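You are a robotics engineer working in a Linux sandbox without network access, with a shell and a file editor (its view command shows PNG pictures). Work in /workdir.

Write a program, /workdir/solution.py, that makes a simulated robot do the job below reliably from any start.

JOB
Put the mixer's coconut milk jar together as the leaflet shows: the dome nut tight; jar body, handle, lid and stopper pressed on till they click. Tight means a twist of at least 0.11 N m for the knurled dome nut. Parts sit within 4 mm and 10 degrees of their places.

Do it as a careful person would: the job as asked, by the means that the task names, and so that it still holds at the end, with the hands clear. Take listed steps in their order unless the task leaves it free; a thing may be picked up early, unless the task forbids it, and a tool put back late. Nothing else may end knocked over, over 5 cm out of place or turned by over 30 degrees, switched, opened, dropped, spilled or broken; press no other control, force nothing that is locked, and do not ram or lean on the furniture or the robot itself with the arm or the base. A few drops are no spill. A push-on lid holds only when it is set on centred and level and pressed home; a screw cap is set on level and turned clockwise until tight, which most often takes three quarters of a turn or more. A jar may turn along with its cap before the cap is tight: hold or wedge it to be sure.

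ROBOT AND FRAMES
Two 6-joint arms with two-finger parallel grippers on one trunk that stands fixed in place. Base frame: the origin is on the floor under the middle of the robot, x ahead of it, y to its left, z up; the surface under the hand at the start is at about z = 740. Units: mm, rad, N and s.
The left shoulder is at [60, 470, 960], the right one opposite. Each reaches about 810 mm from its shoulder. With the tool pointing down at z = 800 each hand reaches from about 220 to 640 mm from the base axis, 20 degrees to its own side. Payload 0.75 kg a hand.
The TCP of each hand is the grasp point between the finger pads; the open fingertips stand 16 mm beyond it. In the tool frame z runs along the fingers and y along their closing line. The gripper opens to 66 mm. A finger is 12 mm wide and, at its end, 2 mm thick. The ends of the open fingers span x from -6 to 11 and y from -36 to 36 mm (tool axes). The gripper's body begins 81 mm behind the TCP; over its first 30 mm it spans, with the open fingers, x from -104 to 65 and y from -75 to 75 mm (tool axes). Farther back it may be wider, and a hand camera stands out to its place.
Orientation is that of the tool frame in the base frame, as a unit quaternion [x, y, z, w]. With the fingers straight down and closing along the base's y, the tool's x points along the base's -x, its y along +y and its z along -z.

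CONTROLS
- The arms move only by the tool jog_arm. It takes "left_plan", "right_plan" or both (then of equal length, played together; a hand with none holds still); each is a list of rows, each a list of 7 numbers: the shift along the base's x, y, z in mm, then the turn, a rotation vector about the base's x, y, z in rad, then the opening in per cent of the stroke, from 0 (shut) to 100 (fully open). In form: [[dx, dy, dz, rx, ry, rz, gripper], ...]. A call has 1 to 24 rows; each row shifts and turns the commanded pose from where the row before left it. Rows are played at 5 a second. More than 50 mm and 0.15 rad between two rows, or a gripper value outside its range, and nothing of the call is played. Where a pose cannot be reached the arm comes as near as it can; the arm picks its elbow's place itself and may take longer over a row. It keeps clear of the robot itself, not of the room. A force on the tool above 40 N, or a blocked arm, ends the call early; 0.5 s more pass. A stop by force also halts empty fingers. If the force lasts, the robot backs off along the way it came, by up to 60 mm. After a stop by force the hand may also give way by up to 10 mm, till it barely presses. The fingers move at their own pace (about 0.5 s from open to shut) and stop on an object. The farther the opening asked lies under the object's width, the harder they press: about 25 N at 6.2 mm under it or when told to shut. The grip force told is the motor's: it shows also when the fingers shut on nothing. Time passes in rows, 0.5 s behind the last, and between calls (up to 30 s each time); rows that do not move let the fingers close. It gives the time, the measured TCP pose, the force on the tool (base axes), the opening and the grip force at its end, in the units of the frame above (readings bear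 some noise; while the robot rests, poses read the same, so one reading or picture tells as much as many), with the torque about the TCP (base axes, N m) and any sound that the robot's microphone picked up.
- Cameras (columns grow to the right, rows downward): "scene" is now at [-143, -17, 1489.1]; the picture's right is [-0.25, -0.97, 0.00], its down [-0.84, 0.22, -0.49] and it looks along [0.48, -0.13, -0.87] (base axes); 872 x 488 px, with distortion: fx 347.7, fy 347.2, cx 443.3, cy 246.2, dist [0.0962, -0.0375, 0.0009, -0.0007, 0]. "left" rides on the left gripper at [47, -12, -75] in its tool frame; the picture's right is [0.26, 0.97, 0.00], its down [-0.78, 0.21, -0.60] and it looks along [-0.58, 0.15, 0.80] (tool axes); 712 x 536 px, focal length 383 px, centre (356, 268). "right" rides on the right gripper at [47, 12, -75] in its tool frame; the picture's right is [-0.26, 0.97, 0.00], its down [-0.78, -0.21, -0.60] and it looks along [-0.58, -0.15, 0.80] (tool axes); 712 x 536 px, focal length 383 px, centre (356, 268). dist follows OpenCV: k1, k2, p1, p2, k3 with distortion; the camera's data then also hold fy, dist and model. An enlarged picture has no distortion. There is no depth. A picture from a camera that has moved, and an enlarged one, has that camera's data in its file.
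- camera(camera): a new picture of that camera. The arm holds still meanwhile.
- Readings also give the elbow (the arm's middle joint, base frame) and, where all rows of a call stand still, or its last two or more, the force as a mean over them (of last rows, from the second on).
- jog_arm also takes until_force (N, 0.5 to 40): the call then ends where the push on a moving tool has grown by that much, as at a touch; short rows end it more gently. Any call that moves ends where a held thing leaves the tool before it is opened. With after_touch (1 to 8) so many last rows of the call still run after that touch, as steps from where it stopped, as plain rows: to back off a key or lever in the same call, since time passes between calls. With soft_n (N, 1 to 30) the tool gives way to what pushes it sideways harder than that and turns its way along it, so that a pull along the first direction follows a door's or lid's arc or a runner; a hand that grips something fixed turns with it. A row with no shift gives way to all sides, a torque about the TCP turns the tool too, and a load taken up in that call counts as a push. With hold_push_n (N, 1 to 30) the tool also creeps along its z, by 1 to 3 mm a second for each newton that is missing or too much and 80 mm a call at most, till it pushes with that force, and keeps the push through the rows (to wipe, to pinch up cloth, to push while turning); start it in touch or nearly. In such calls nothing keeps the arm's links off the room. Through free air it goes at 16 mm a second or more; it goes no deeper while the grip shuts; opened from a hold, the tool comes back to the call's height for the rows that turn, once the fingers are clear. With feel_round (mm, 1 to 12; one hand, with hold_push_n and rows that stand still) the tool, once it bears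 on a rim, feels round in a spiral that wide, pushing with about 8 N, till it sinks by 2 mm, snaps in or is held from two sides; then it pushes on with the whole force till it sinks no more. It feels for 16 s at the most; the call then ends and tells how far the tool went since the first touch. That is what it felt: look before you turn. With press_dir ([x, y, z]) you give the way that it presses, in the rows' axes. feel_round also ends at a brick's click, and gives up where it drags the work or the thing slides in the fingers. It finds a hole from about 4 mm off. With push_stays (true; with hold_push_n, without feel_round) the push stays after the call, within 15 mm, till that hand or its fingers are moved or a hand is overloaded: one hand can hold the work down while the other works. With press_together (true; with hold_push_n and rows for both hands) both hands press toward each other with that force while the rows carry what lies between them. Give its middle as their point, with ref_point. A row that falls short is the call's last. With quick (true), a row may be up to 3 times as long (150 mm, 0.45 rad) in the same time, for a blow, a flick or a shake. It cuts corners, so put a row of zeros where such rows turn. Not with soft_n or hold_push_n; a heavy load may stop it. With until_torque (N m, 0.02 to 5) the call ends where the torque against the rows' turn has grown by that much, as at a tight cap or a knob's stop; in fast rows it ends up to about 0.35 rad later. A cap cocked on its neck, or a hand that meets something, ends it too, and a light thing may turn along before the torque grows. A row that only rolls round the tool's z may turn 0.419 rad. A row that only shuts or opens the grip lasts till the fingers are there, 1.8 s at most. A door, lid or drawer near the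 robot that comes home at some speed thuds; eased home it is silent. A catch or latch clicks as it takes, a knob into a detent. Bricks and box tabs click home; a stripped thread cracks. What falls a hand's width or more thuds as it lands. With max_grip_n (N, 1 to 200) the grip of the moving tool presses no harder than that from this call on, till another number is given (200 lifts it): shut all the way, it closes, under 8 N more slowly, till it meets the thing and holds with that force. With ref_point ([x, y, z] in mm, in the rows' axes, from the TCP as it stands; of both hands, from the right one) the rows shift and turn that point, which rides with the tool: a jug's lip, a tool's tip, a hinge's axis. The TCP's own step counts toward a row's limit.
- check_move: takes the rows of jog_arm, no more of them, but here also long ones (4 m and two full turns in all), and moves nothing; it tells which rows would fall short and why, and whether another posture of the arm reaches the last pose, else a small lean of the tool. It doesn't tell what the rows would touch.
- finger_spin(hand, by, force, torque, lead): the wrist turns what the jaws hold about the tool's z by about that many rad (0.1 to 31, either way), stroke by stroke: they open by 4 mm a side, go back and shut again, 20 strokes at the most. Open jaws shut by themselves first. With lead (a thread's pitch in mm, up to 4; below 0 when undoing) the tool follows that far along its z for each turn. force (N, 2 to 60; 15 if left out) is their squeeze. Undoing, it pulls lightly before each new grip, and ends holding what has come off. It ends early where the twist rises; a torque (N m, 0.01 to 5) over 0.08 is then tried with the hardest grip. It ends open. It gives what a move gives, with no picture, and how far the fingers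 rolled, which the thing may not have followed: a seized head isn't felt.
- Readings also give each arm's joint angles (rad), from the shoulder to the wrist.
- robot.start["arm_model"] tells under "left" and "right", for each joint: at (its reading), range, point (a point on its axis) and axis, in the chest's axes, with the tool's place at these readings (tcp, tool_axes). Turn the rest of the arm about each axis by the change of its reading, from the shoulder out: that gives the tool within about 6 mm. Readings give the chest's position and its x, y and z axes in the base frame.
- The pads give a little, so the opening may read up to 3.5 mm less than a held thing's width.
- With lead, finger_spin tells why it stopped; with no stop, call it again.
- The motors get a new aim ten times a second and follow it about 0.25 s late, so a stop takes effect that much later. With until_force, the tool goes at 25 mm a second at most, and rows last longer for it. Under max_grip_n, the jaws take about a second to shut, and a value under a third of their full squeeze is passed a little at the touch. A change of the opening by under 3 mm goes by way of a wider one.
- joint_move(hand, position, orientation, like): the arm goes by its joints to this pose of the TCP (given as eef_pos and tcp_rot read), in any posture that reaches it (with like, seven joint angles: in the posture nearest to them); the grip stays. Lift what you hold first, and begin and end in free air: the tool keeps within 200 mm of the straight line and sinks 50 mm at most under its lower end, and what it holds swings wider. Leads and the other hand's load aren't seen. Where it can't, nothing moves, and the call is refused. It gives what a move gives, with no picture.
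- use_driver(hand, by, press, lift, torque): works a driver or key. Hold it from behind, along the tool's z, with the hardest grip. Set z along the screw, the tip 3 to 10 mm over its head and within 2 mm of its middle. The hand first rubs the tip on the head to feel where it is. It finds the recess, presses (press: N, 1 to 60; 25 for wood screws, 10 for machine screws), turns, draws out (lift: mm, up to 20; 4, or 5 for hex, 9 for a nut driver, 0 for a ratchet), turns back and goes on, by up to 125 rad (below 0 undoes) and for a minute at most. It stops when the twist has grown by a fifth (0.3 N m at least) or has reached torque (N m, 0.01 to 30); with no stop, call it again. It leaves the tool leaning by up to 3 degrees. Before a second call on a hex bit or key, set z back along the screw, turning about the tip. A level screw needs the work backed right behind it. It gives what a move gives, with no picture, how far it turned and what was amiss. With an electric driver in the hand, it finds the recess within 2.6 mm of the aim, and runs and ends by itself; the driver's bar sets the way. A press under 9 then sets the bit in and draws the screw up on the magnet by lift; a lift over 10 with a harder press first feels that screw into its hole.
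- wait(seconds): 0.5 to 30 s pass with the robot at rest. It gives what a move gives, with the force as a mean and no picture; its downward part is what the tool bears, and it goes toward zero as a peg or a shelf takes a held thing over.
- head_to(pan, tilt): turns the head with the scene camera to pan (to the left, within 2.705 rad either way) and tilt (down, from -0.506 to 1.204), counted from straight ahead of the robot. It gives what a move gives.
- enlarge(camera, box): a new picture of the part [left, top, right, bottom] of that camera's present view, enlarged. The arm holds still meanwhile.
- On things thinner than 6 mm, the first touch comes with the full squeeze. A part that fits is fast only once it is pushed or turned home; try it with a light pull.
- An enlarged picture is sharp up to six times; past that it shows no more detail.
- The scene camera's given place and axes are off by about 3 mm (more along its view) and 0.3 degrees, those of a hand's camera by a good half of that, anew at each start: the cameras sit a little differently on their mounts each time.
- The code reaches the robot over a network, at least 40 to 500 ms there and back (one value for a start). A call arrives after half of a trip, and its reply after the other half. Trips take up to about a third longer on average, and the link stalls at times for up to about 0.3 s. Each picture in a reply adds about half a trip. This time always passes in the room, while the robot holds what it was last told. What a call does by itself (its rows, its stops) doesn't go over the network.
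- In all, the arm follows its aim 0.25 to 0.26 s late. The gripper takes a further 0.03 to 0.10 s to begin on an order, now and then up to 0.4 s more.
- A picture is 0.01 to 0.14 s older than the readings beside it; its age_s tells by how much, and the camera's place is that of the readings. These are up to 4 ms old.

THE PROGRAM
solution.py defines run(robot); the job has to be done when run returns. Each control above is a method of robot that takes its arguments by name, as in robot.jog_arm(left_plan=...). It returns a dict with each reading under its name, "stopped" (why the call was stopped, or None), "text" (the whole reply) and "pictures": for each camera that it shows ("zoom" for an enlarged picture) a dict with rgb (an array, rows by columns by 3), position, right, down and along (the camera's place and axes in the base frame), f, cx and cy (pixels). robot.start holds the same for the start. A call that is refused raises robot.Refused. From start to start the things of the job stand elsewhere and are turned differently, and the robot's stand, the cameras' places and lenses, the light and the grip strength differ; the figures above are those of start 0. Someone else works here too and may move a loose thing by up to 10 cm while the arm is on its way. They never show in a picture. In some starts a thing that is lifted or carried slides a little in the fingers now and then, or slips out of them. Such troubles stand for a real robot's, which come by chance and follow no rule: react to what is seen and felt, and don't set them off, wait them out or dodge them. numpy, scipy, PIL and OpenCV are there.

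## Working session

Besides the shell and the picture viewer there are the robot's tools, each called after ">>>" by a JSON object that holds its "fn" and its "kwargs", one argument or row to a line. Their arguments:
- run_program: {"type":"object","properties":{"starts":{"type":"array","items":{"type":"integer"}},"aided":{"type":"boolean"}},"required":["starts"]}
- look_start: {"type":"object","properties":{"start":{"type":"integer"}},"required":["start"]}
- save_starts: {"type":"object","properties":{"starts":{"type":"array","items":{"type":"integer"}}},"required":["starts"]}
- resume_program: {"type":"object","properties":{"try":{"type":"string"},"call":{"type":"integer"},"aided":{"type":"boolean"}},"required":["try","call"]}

Start 0 reads:
clock: 0.0
left_eef_pos: [279.5, 76.3, 1049.5]
left_tcp_rot: [0.001, 1.0, 0.01, -0.005]
left_contact_force: [0.3, -0.2, -0.2]
left_wrist_torque: [0.02, 0.03, -0.03]
left_grip_width: 66.1
left_gripper_force: 0.1
left_joint angles: [1.063, 0.34, 0.0, 1.145, 0.002, 1.679, 1.059]
left_elbow: [132.0, 335.6, 1224.1]
right_eef_pos: [325.9, -135.9, 1046.1]
right_tcp_rot: [-0.003, 1.0, -0.008, -0.007]
right_contact_force: [0.3, -0.7, -0.7]
right_wrist_torque: [0.0, 0.0, 0.02]
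right_grip_width: 66.2
right_gripper_force: 0.0
right_joint angles: [0.897, 0.248, 0.0, 1.292, 0.002, 1.623, 0.892]
right_elbow: [138.8, -365.4, 1239.1]
chest position: [0.0, 0.1, 959.9]
chest axes: [[1.0, 0.0004, 0.0], [-0.0004, 1.0, 0.0], [0.0, 0.0, 1.0]]
head pan, tilt: [-0.258, 1.054]
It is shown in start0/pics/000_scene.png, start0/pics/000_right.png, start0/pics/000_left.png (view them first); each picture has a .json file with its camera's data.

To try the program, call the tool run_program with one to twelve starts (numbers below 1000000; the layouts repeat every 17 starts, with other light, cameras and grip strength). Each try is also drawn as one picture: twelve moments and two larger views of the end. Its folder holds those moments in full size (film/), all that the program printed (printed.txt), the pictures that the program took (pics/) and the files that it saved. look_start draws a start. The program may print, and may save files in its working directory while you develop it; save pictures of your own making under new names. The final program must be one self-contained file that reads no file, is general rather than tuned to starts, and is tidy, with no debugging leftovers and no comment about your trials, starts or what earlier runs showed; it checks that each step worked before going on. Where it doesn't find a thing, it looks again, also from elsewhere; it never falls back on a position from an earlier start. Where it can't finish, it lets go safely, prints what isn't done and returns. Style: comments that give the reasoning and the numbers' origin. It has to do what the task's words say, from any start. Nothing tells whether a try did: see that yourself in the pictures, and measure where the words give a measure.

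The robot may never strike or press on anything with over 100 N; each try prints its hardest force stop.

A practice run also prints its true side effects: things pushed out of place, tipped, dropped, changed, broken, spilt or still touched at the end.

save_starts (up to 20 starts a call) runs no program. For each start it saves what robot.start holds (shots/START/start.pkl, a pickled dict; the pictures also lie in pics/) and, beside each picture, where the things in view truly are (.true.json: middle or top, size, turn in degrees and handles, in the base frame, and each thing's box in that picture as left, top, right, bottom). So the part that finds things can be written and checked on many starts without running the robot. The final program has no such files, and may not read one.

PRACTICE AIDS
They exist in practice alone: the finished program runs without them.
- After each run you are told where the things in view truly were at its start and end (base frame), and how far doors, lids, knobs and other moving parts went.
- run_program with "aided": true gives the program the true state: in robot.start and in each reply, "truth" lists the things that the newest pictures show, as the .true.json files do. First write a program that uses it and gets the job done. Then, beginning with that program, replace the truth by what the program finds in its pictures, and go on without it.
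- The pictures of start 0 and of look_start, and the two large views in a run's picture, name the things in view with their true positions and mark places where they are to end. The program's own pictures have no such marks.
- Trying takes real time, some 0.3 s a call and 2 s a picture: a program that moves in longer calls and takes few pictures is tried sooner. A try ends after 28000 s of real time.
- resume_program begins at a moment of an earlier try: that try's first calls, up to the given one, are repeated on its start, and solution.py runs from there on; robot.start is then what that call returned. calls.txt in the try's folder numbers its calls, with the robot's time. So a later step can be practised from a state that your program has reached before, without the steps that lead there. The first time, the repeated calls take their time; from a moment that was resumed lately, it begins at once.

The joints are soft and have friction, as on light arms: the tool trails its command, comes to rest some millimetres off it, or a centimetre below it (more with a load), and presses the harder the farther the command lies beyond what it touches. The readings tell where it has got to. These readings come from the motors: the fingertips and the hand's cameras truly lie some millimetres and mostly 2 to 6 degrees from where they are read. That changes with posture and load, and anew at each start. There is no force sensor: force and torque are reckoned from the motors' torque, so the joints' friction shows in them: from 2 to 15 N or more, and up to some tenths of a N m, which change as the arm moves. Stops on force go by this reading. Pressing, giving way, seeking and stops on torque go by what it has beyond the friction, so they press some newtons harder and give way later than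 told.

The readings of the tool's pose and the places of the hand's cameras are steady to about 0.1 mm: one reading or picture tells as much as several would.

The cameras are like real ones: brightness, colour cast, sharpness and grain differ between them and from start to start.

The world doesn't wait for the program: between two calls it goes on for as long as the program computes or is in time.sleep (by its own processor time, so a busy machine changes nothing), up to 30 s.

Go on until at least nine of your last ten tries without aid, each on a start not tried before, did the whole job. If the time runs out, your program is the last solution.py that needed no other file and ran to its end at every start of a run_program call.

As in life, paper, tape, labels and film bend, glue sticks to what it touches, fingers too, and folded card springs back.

```bash
cd /workdir; ls -laR . | head -50; cat start0/pics/*.json; nproc; free -g; python3 -c "import cv2, scipy, numpy; print(cv2.__version__, scipy.__version__, numpy.__version__)"
```

```text
.:
total 16
drwxr-xr-x  4 agent agent 4096 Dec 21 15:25 .
drwxr-xr-x 22 root  root  4096 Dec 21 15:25 ..
drwxr-xr-x  2 agent agent 4096 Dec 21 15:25 pics
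drwxr-xr-x  3 agent agent 4096 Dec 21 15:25 start0

./pics:
total 8
drwxr-xr-x 2 agent agent 4096 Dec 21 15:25 .
drwxr-xr-x 4 agent agent 4096 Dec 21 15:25 ..

./start0:
total 12
drwxr-xr-x 3 agent agent 4096 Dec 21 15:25 .
drwxr-xr-x 4 agent agent 4096 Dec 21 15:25 ..
drwxr-xr-x 2 agent agent 4096 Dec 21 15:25 pics

./start0/pics:
total 1452
drwxr-xr-x 2 agent agent   4096 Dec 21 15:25 .
drwxr-xr-x 3 agent agent   4096 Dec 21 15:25 ..
-rw-r--r-- 1 agent agent    194 Jan  1  1970 000_left.json
-rw-r--r-- 1 agent agent 476990 Jan  1  1970 000_left.png
-rw-r--r-- 1 agent agent    199 Jan  1  1970 000_right.json
-rw-r--r-- 1 agent agent 466650 Jan  1  1970 000_right.png
-rw-r--r-- 1 agent agent    276 Jan  1  1970 000_scene.json
-rw-r--r-- 1 agent agent 519597 Jan  1  1970 000_scene.png
{"position": [232.7, 63.1, 1124.5], "right": [-0.2534, 0.9671, 0.0208], "down": [0.7836, 0.1926, 0.5907], "along": [0.5673, 0.1659, -0.8066], "f": 382.6, "cx": 356.0, "cy": 268.0, "age_s": 0.03}{"position": [278.6, -120.9, 1123.5], "right": [0.2502, 0.9681, -0.0189], "down": [0.7863, -0.1918, 0.5873], "along": [0.5649, -0.1617, -0.8092], "f": 382.6, "cx": 356.0, "cy": 268.0, "age_s": 0.021}{"position": [-143.0, -17.0, 1489.1], "right": [-0.2546, -0.9671, 0.0], "down": [-0.8407, 0.2213, -0.4942], "along": [0.478, -0.1258, -0.8693], "f": 347.7, "cx": 443.3, "cy": 246.2, "fy": 347.2, "dist": [0.0962, -0.0375, 0.0009, -0.0007, 0], "model": "radial", "age_s": 0.014}2
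               total        used        free      shared  buff/cache   available
Mem:               3           0           3           0           0           3
Swap:              0           0           0
4.12.0 1.16.1 2.3.5
```

View /workdir/start0/pics/000_scene.png

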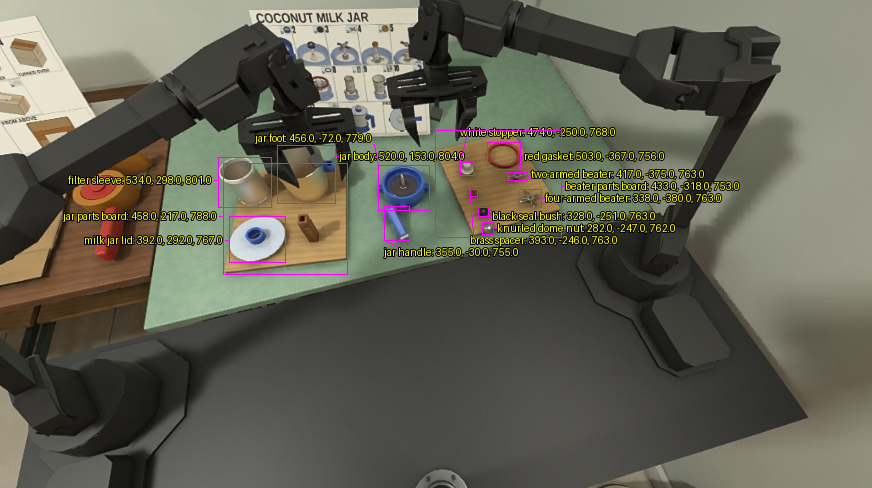

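View /workdir/start0/pics/000_right.png

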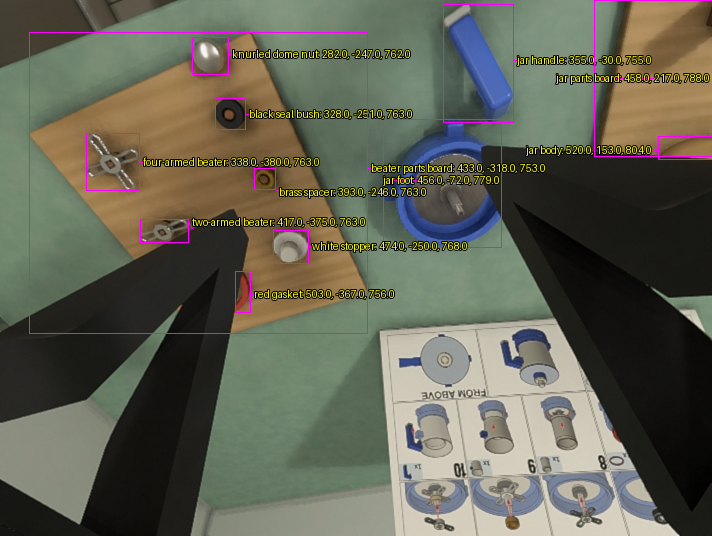

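View /workdir/start0/pics/000_left.png

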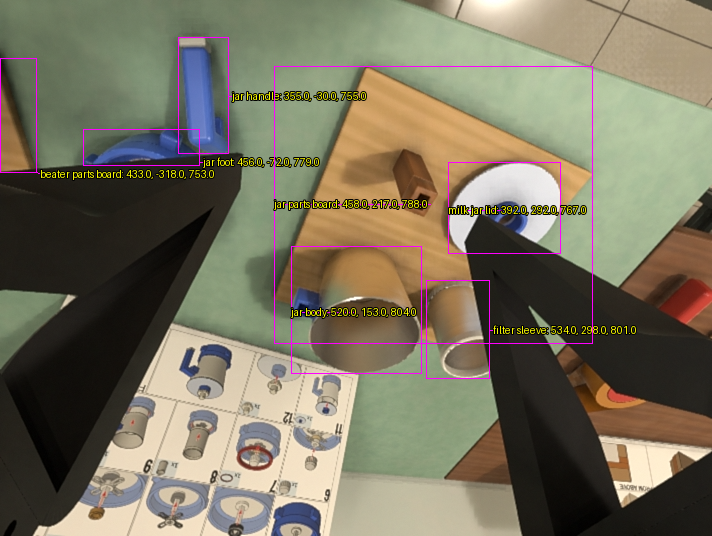

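>>> {"fn": "save_starts", "kwargs": {
  "starts": [0,1,2,3,4,5,6,7,8,9,10,11,12,13,14,15,16]
}}

```text
shots/0: start.pkl, pics/000_scene.true.json, pics/000_right.true.json, pics/000_left.true.json
shots/1: start.pkl, pics/000_scene.true.json, pics/000_right.true.json, pics/000_left.true.json
shots/2: start.pkl, pics/000_scene.true.json, pics/000_right.true.json, pics/000_left.true.json
shots/3: start.pkl, pics/000_scene.true.json, pics/000_right.true.json, pics/000_left.true.json
shots/4: start.pkl, pics/000_scene.true.json, pics/000_right.true.json, pics/000_left.true.json
shots/5: start.pkl, pics/000_scene.true.json, pics/000_right.true.json, pics/000_left.true.json
shots/6: start.pkl, pics/000_scene.true.json, pics/000_right.true.json, pics/000_left.true.json
shots/7: start.pkl, pics/000_scene.true.json, pics/000_right.true.json, pics/000_left.true.json
shots/8: start.pkl, pics/000_scene.true.json, pics/000_right.true.json, pics/000_left.true.json
shots/9: start.pkl, pics/000_scene.true.json, pics/000_right.true.json, pics/000_left.true.json
shots/10: start.pkl, pics/000_scene.true.json, pics/000_right.true.json, pics/000_left.true.json
shots/11: start.pkl, pics/000_scene.true.json, pics/000_right.true.json, pics/000_left.true.json
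shots/12: start.pkl, pics/000_scene.true.json, pics/000_right.true.json, pics/000_left.true.json
shots/13: start.pkl, pics/000_scene.true.json, pics/000_right.true.json, pics/000_left.true.json
shots/14: start.pkl, pics/000_scene.true.json, pics/000_right.true.json, pics/000_left.true.json
shots/15: start.pkl, pics/000_scene.true.json, pics/000_right.true.json, pics/000_left.true.json
shots/16: start.pkl, pics/000_scene.true.json, pics/000_right.true.json, pics/000_left.true.json
```

>>> {"fn": "look_start", "kwargs": {
  "start": 1
}}

```text
clock: 0.0
left_eef_pos: [269.3, 106.3, 1072.3]
left_tcp_rot: [0.002, 1.0, 0.01, -0.006]
left_contact_force: [0.3, -0.4, 0.5]
left_wrist_torque: [-0.04, 0.02, 0.0]
left_grip_width: 65.8
left_gripper_force: 0.1
left_joint angles: [1.047, 0.229, 0.0, 1.232, 0.002, 1.705, 1.044]
left_elbow: [121.6, 361.5, 1238.4]
right_eef_pos: [333.2, -115.4, 1040.2]
right_tcp_rot: [-0.003, 1.0, -0.009, -0.007]
right_contact_force: [0.5, -0.1, -0.3]
right_wrist_torque: [0.01, -0.02, 0.01]
right_grip_width: 66.2
right_gripper_force: 0.1
right_joint angles: [0.915, 0.326, 0.0, 1.196, 0.0, 1.644, 0.909]
right_elbow: [156.0, -351.6, 1227.6]
chest position: [0.1, -0.1, 960.2]
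chest axes: [[1.0, 0.0, 0.0], [0.0, 1.0, 0.0], [0.0, 0.0, 1.0]]
head pan, tilt: [0.073, 0.833]
pictures: runs/002_start1/pics/000_scene.png, runs/002_start1/pics/000_right.png, runs/002_start1/pics/000_left.png
```

```bash
cd /workdir; ls -R shots/0; cat shots/0/pics/000_scene.true.json; echo; python3 -c "
import pickle
d=pickle.load(open('shots/0/start.pkl','rb'))
for k,v in d.items():
    if k=='pictures':
        for c,p in v.items(): print(c,{a:(b if a!='rgb' else b.shape) for a,b in p.items()})
    else: print(k,v)
"
```

```text
shots/0:
pics
start.pkl

shots/0/pics:
000_left.json
000_left.png
000_left.true.json
000_right.json
000_right.png
000_right.true.json
000_scene.json
000_scene.png
000_scene.true.json
{"time_s": 0.0, "things": [{"name": "jar foot", "centre": [456.0, -72.0, 779.0], "size": [132.0, 132.0, 78.0], "yaw": -103.0, "tilt": 0, "foot_top_z": [740.0, 818.0], "box": [378, 165, 429, 210]}, {"name": "black seal bush", "centre": [328.0, -251.0, 763.0], "size": [25.0, 25.0, 9.0], "yaw": -86.0, "tilt": 0, "foot_top_z": [759.0, 768.0], "box": [478, 207, 488, 216]}, {"name": "four-armed beater", "centre": [338.0, -380.0, 763.0], "size": [59.0, 59.0, 8.0], "yaw": -86.0, "tilt": 0, "foot_top_z": [759.0, 767.0], "box": [519, 189, 541, 207]}, {"name": "brass spacer", "centre": [393.0, -246.0, 763.0], "size": [19.0, 19.0, 8.0], "yaw": -86.0, "tilt": 0, "foot_top_z": [759.0, 767.0], "box": [470, 189, 477, 196]}, {"name": "two-armed beater", "centre": [417.0, -375.0, 763.0], "size": [59.0, 19.0, 8.0], "yaw": -86.0, "tilt": 0, "foot_top_z": [759.0, 767.0], "box": [507, 172, 527, 180]}, {"name": "red gasket", "centre": [503.0, -367.0, 756.0], "size": [93.0, 93.0, 8.0], "yaw": -108.0, "tilt": 0, "foot_top_z": [752.0, 760.0], "box": [487, 142, 520, 169]}, {"name": "filter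 sleeve", "centre": [534.0, 298.0, 801.0], "size": [75.0, 75.0, 98.0], "yaw": 103.0, "tilt": 0, "foot_top_z": [752.0, 850.0], "box": [218, 157, 271, 207]}, {"name": "knurled dome nut", "centre": [282.0, -247.0, 762.0], "size": [25.0, 25.0, 20.0], "yaw": -24.0, "tilt": 0, "foot_top_z": [752.0, 772.0], "box": [482, 222, 493, 234]}, {"name": "jar body", "centre": [520.0, 153.0, 804.0], "size": [137.0, 116.0, 105.0], "yaw": -97.0, "tilt": 0, "foot_top_z": [752.0, 857.0], "box": [277, 145, 335, 203]}, {"name": "jar handle", "centre": [355.0, -30.0, 755.0], "size": [52.0, 23.0, 86.0], "yaw": -164.0, "tilt": 59, "foot_top_z": [710.0, 799.0], "box": [384, 206, 409, 240]}, {"name": "milk jar lid", "centre": [392.0, 292.0, 767.0], "size": [122.0, 122.0, 30.0], "yaw": -97.0, "tilt": 0, "foot_top_z": [752.0, 782.0], "box": [229, 216, 285, 262]}, {"name": "white stopper", "centre": [474.0, -250.0, 768.0], "size": [38.0, 38.0, 32.0], "yaw": -171.0, "tilt": 0, "foot_top_z": [752.0, 784.0], "box": [460, 162, 473, 175]}, {"name": "beater parts board", "centre": [433.0, -318.0, 753.0], "size": [240.0, 300.0, 27.0], "yaw": -86.0, "tilt": 0, "foot_top_z": [740.0, 767.0], "box": [435, 130, 561, 237]}, {"name": "jar parts board", "centre": [458.0, 217.0, 788.0], "size": [270.0, 300.0, 96.0], "yaw": -97.0, "tilt": 0, "foot_top_z": [740.0, 836.0], "box": [223, 163, 347, 274]}]}
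stopped None
text clock: 0.0
left_eef_pos: [279.5, 76.3, 1049.5]
left_tcp_rot: [0.001, 1.0, 0.01, -0.005]
left_contact_force: [0.3, -0.2, -0.2]
left_wrist_torque: [0.02, 0.03, -0.03]
left_grip_width: 66.1
left_gripper_force: 0.1
left_joint angles: [1.063, 0.34, 0.0, 1.145, 0.002, 1.679, 1.059]
left_elbow: [132.0, 335.6, 1224.1]
right_eef_pos: [325.9, -135.9, 1046.1]
right_tcp_rot: [-0.003, 1.0, -0.008, -0.007]
right_contact_force: [0.3, -0.7, -0.7]
right_wrist_torque: [0.0, 0.0, 0.02]
right_grip_width: 66.2
right_gripper_force: 0.0
right_joint angles: [0.897, 0.248, 0.0, 1.292, 0.002, 1.623, 0.892]
right_elbow: [138.8, -365.4, 1239.1]
chest position: [0.0, 0.1, 959.9]
chest axes: [[1.0, 0.0004, 0.0], [-0.0004, 1.0, 0.0], [0.0, 0.0, 1.0]]
head pan, tilt: [-0.258, 1.054]
clock 0.0
left_eef_pos [279.5, 76.3, 1049.5]
left_tcp_rot [0.001, 1.0, 0.01, -0.005]
left_contact_force [0.3, -0.2, -0.2]
left_wrist_torque [0.02, 0.03, -0.03]
left_grip_width 66.1
left_gripper_force 0.1
left_joint angles [1.063, 0.34, 0.0, 1.145, 0.002, 1.679, 1.059]
left_elbow [132.0, 335.6, 1224.1]
right_eef_pos [325.9, -135.9, 1046.1]
right_tcp_rot [-0.003, 1.0, -0.008, -0.007]
right_contact_force [0.3, -0.7, -0.7]
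right_wrist_torque [0.0, 0.0, 0.02]
right_grip_width 66.2
right_gripper_force 0.0
right_joint angles [0.897, 0.248, 0.0, 1.292, 0.002, 1.623, 0.892]
right_elbow [138.8, -365.4, 1239.1]
chest position [0.0, 0.1, 959.9]
chest axes [[1.0, 0.0004, 0.0], [-0.0004, 1.0, 0.0], [0.0, 0.0, 1.0]]
head pan, tilt [-0.258, 1.054]
scene {'position': array([-143. ,  -17. , 1489.1]), 'right': array([-0.2546, -0.9671,  0.    ]), 'down': array([-0.8407,  0.2213, -0.4942]), 'along': array([ 0.478 , -0.1258, -0.8693]), 'f': 347.7, 'cx': 443.3, 'cy': 246.2, 'fy': 347.2, 'dist': array([ 0.0962, -0.0375,  0.0009, -0.0007,  0.    ]), 'model': 'radial', 'age_s': 0.014, 'rgb': (488, 872, 3)}
right {'position': array([ 278.6, -120.9, 1123.5]), 'right': array([ 0.2502,  0.9681, -0.0189]), 'down': array([ 0.7863, -0.1918,  0.5873]), 'along': array([ 0.5649, -0.1617, -0.8092]), 'f': 382.6, 'cx': 356.0, 'cy': 268.0, 'age_s': 0.021, 'rgb': (536, 712, 3)}
left {'position': array([ 232.7,   63.1, 1124.5]), 'right': array([-0.2534,  0.9671,  0.0208]), 'down': array([0.7836, 0.1926, 0.5907]), 'along': array([ 0.5673,  0.1659, -0.8066]), 'f': 382.6, 'cx': 356.0, 'cy': 268.0, 'age_s': 0.03, 'rgb': (536, 712, 3)}
arm_model {'left': {'at': [1.06256, 0.33982, 0.0, 1.14424, 0.00122, 1.67918, 1.05924], 'range': [[-3.05433, 3.05433], [-1.81514, 1.22173], [0.0, 0.0], [0.03491, 3.10669], [-3.05433, 3.05433], [-1.8326, 2.19911], [-3.05433, 3.05433]], 'point': [[60.0, 470.0, -48.1], [60.0, 470.0, 0.0], [60.0, 470.0, 0.0], [136.0, 333.6, 263.0], [233.0, 159.5, 280.3], [281.4, 72.5, 289.0], [280.2, 74.4, 184.2]], 'axis': [[0.0, 0.0, -1.0], [0.8736, 0.4866, 0.0], [0.0, 0.0, 0.0], [0.8736, 0.4866, 0.0], [-0.4848, 0.8703, -0.0866], [0.8736, 0.4866, -0.0012], [0.0116, -0.0184, 0.9998]], 'slides': [False, False, False, False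, False, False, False], 'tcp': [279.2, 76.2, 89.3], 'tool_axes': [[-0.9999, 0.0025, 0.0108], [0.0027, 0.9998, 0.0184], [-0.0108, 0.0184, -0.9998]]}, 'right': {'at': [0.8978, 0.24784, 0.0, 1.29085, 0.00227, 1.62403, 0.89151], 'range': [[-3.05433, 3.05433], [-1.81514, 1.22173], [0.0, 0.0], [0.03491, 3.10669], [-3.05433, 3.05433], [-1.8326, 2.19911], [-3.05433, 3.05433]], 'point': [[60.0, -470.0, -48.0], [60.0, -470.0, 0.0], [60.0, -470.0, 0.0], [141.9, -367.3, 276.2], [266.5, -211.0, 282.6], [328.8, -132.8, 285.8], [327.2, -134.4, 181.1]], 'axis': [[0.0, 0.0, 1.0], [-0.782, 0.6233, 0.0], [0.0, 0.0, 0.0], [-0.782, 0.6233, 0.0], [0.623, 0.7816, 0.032], [-0.782, 0.6232, 0.0022], [-0.0149, -0.0151, -0.9998]], 'slides': [False, False, False, False, False, False, False], 'tcp': [325.8, -135.8, 86.1], 'tool_axes': [[-0.9999, -0.0055, 0.0142], [-0.0057, 0.9999, -0.015], [-0.0141, -0.0151, -0.9998]]}}
```

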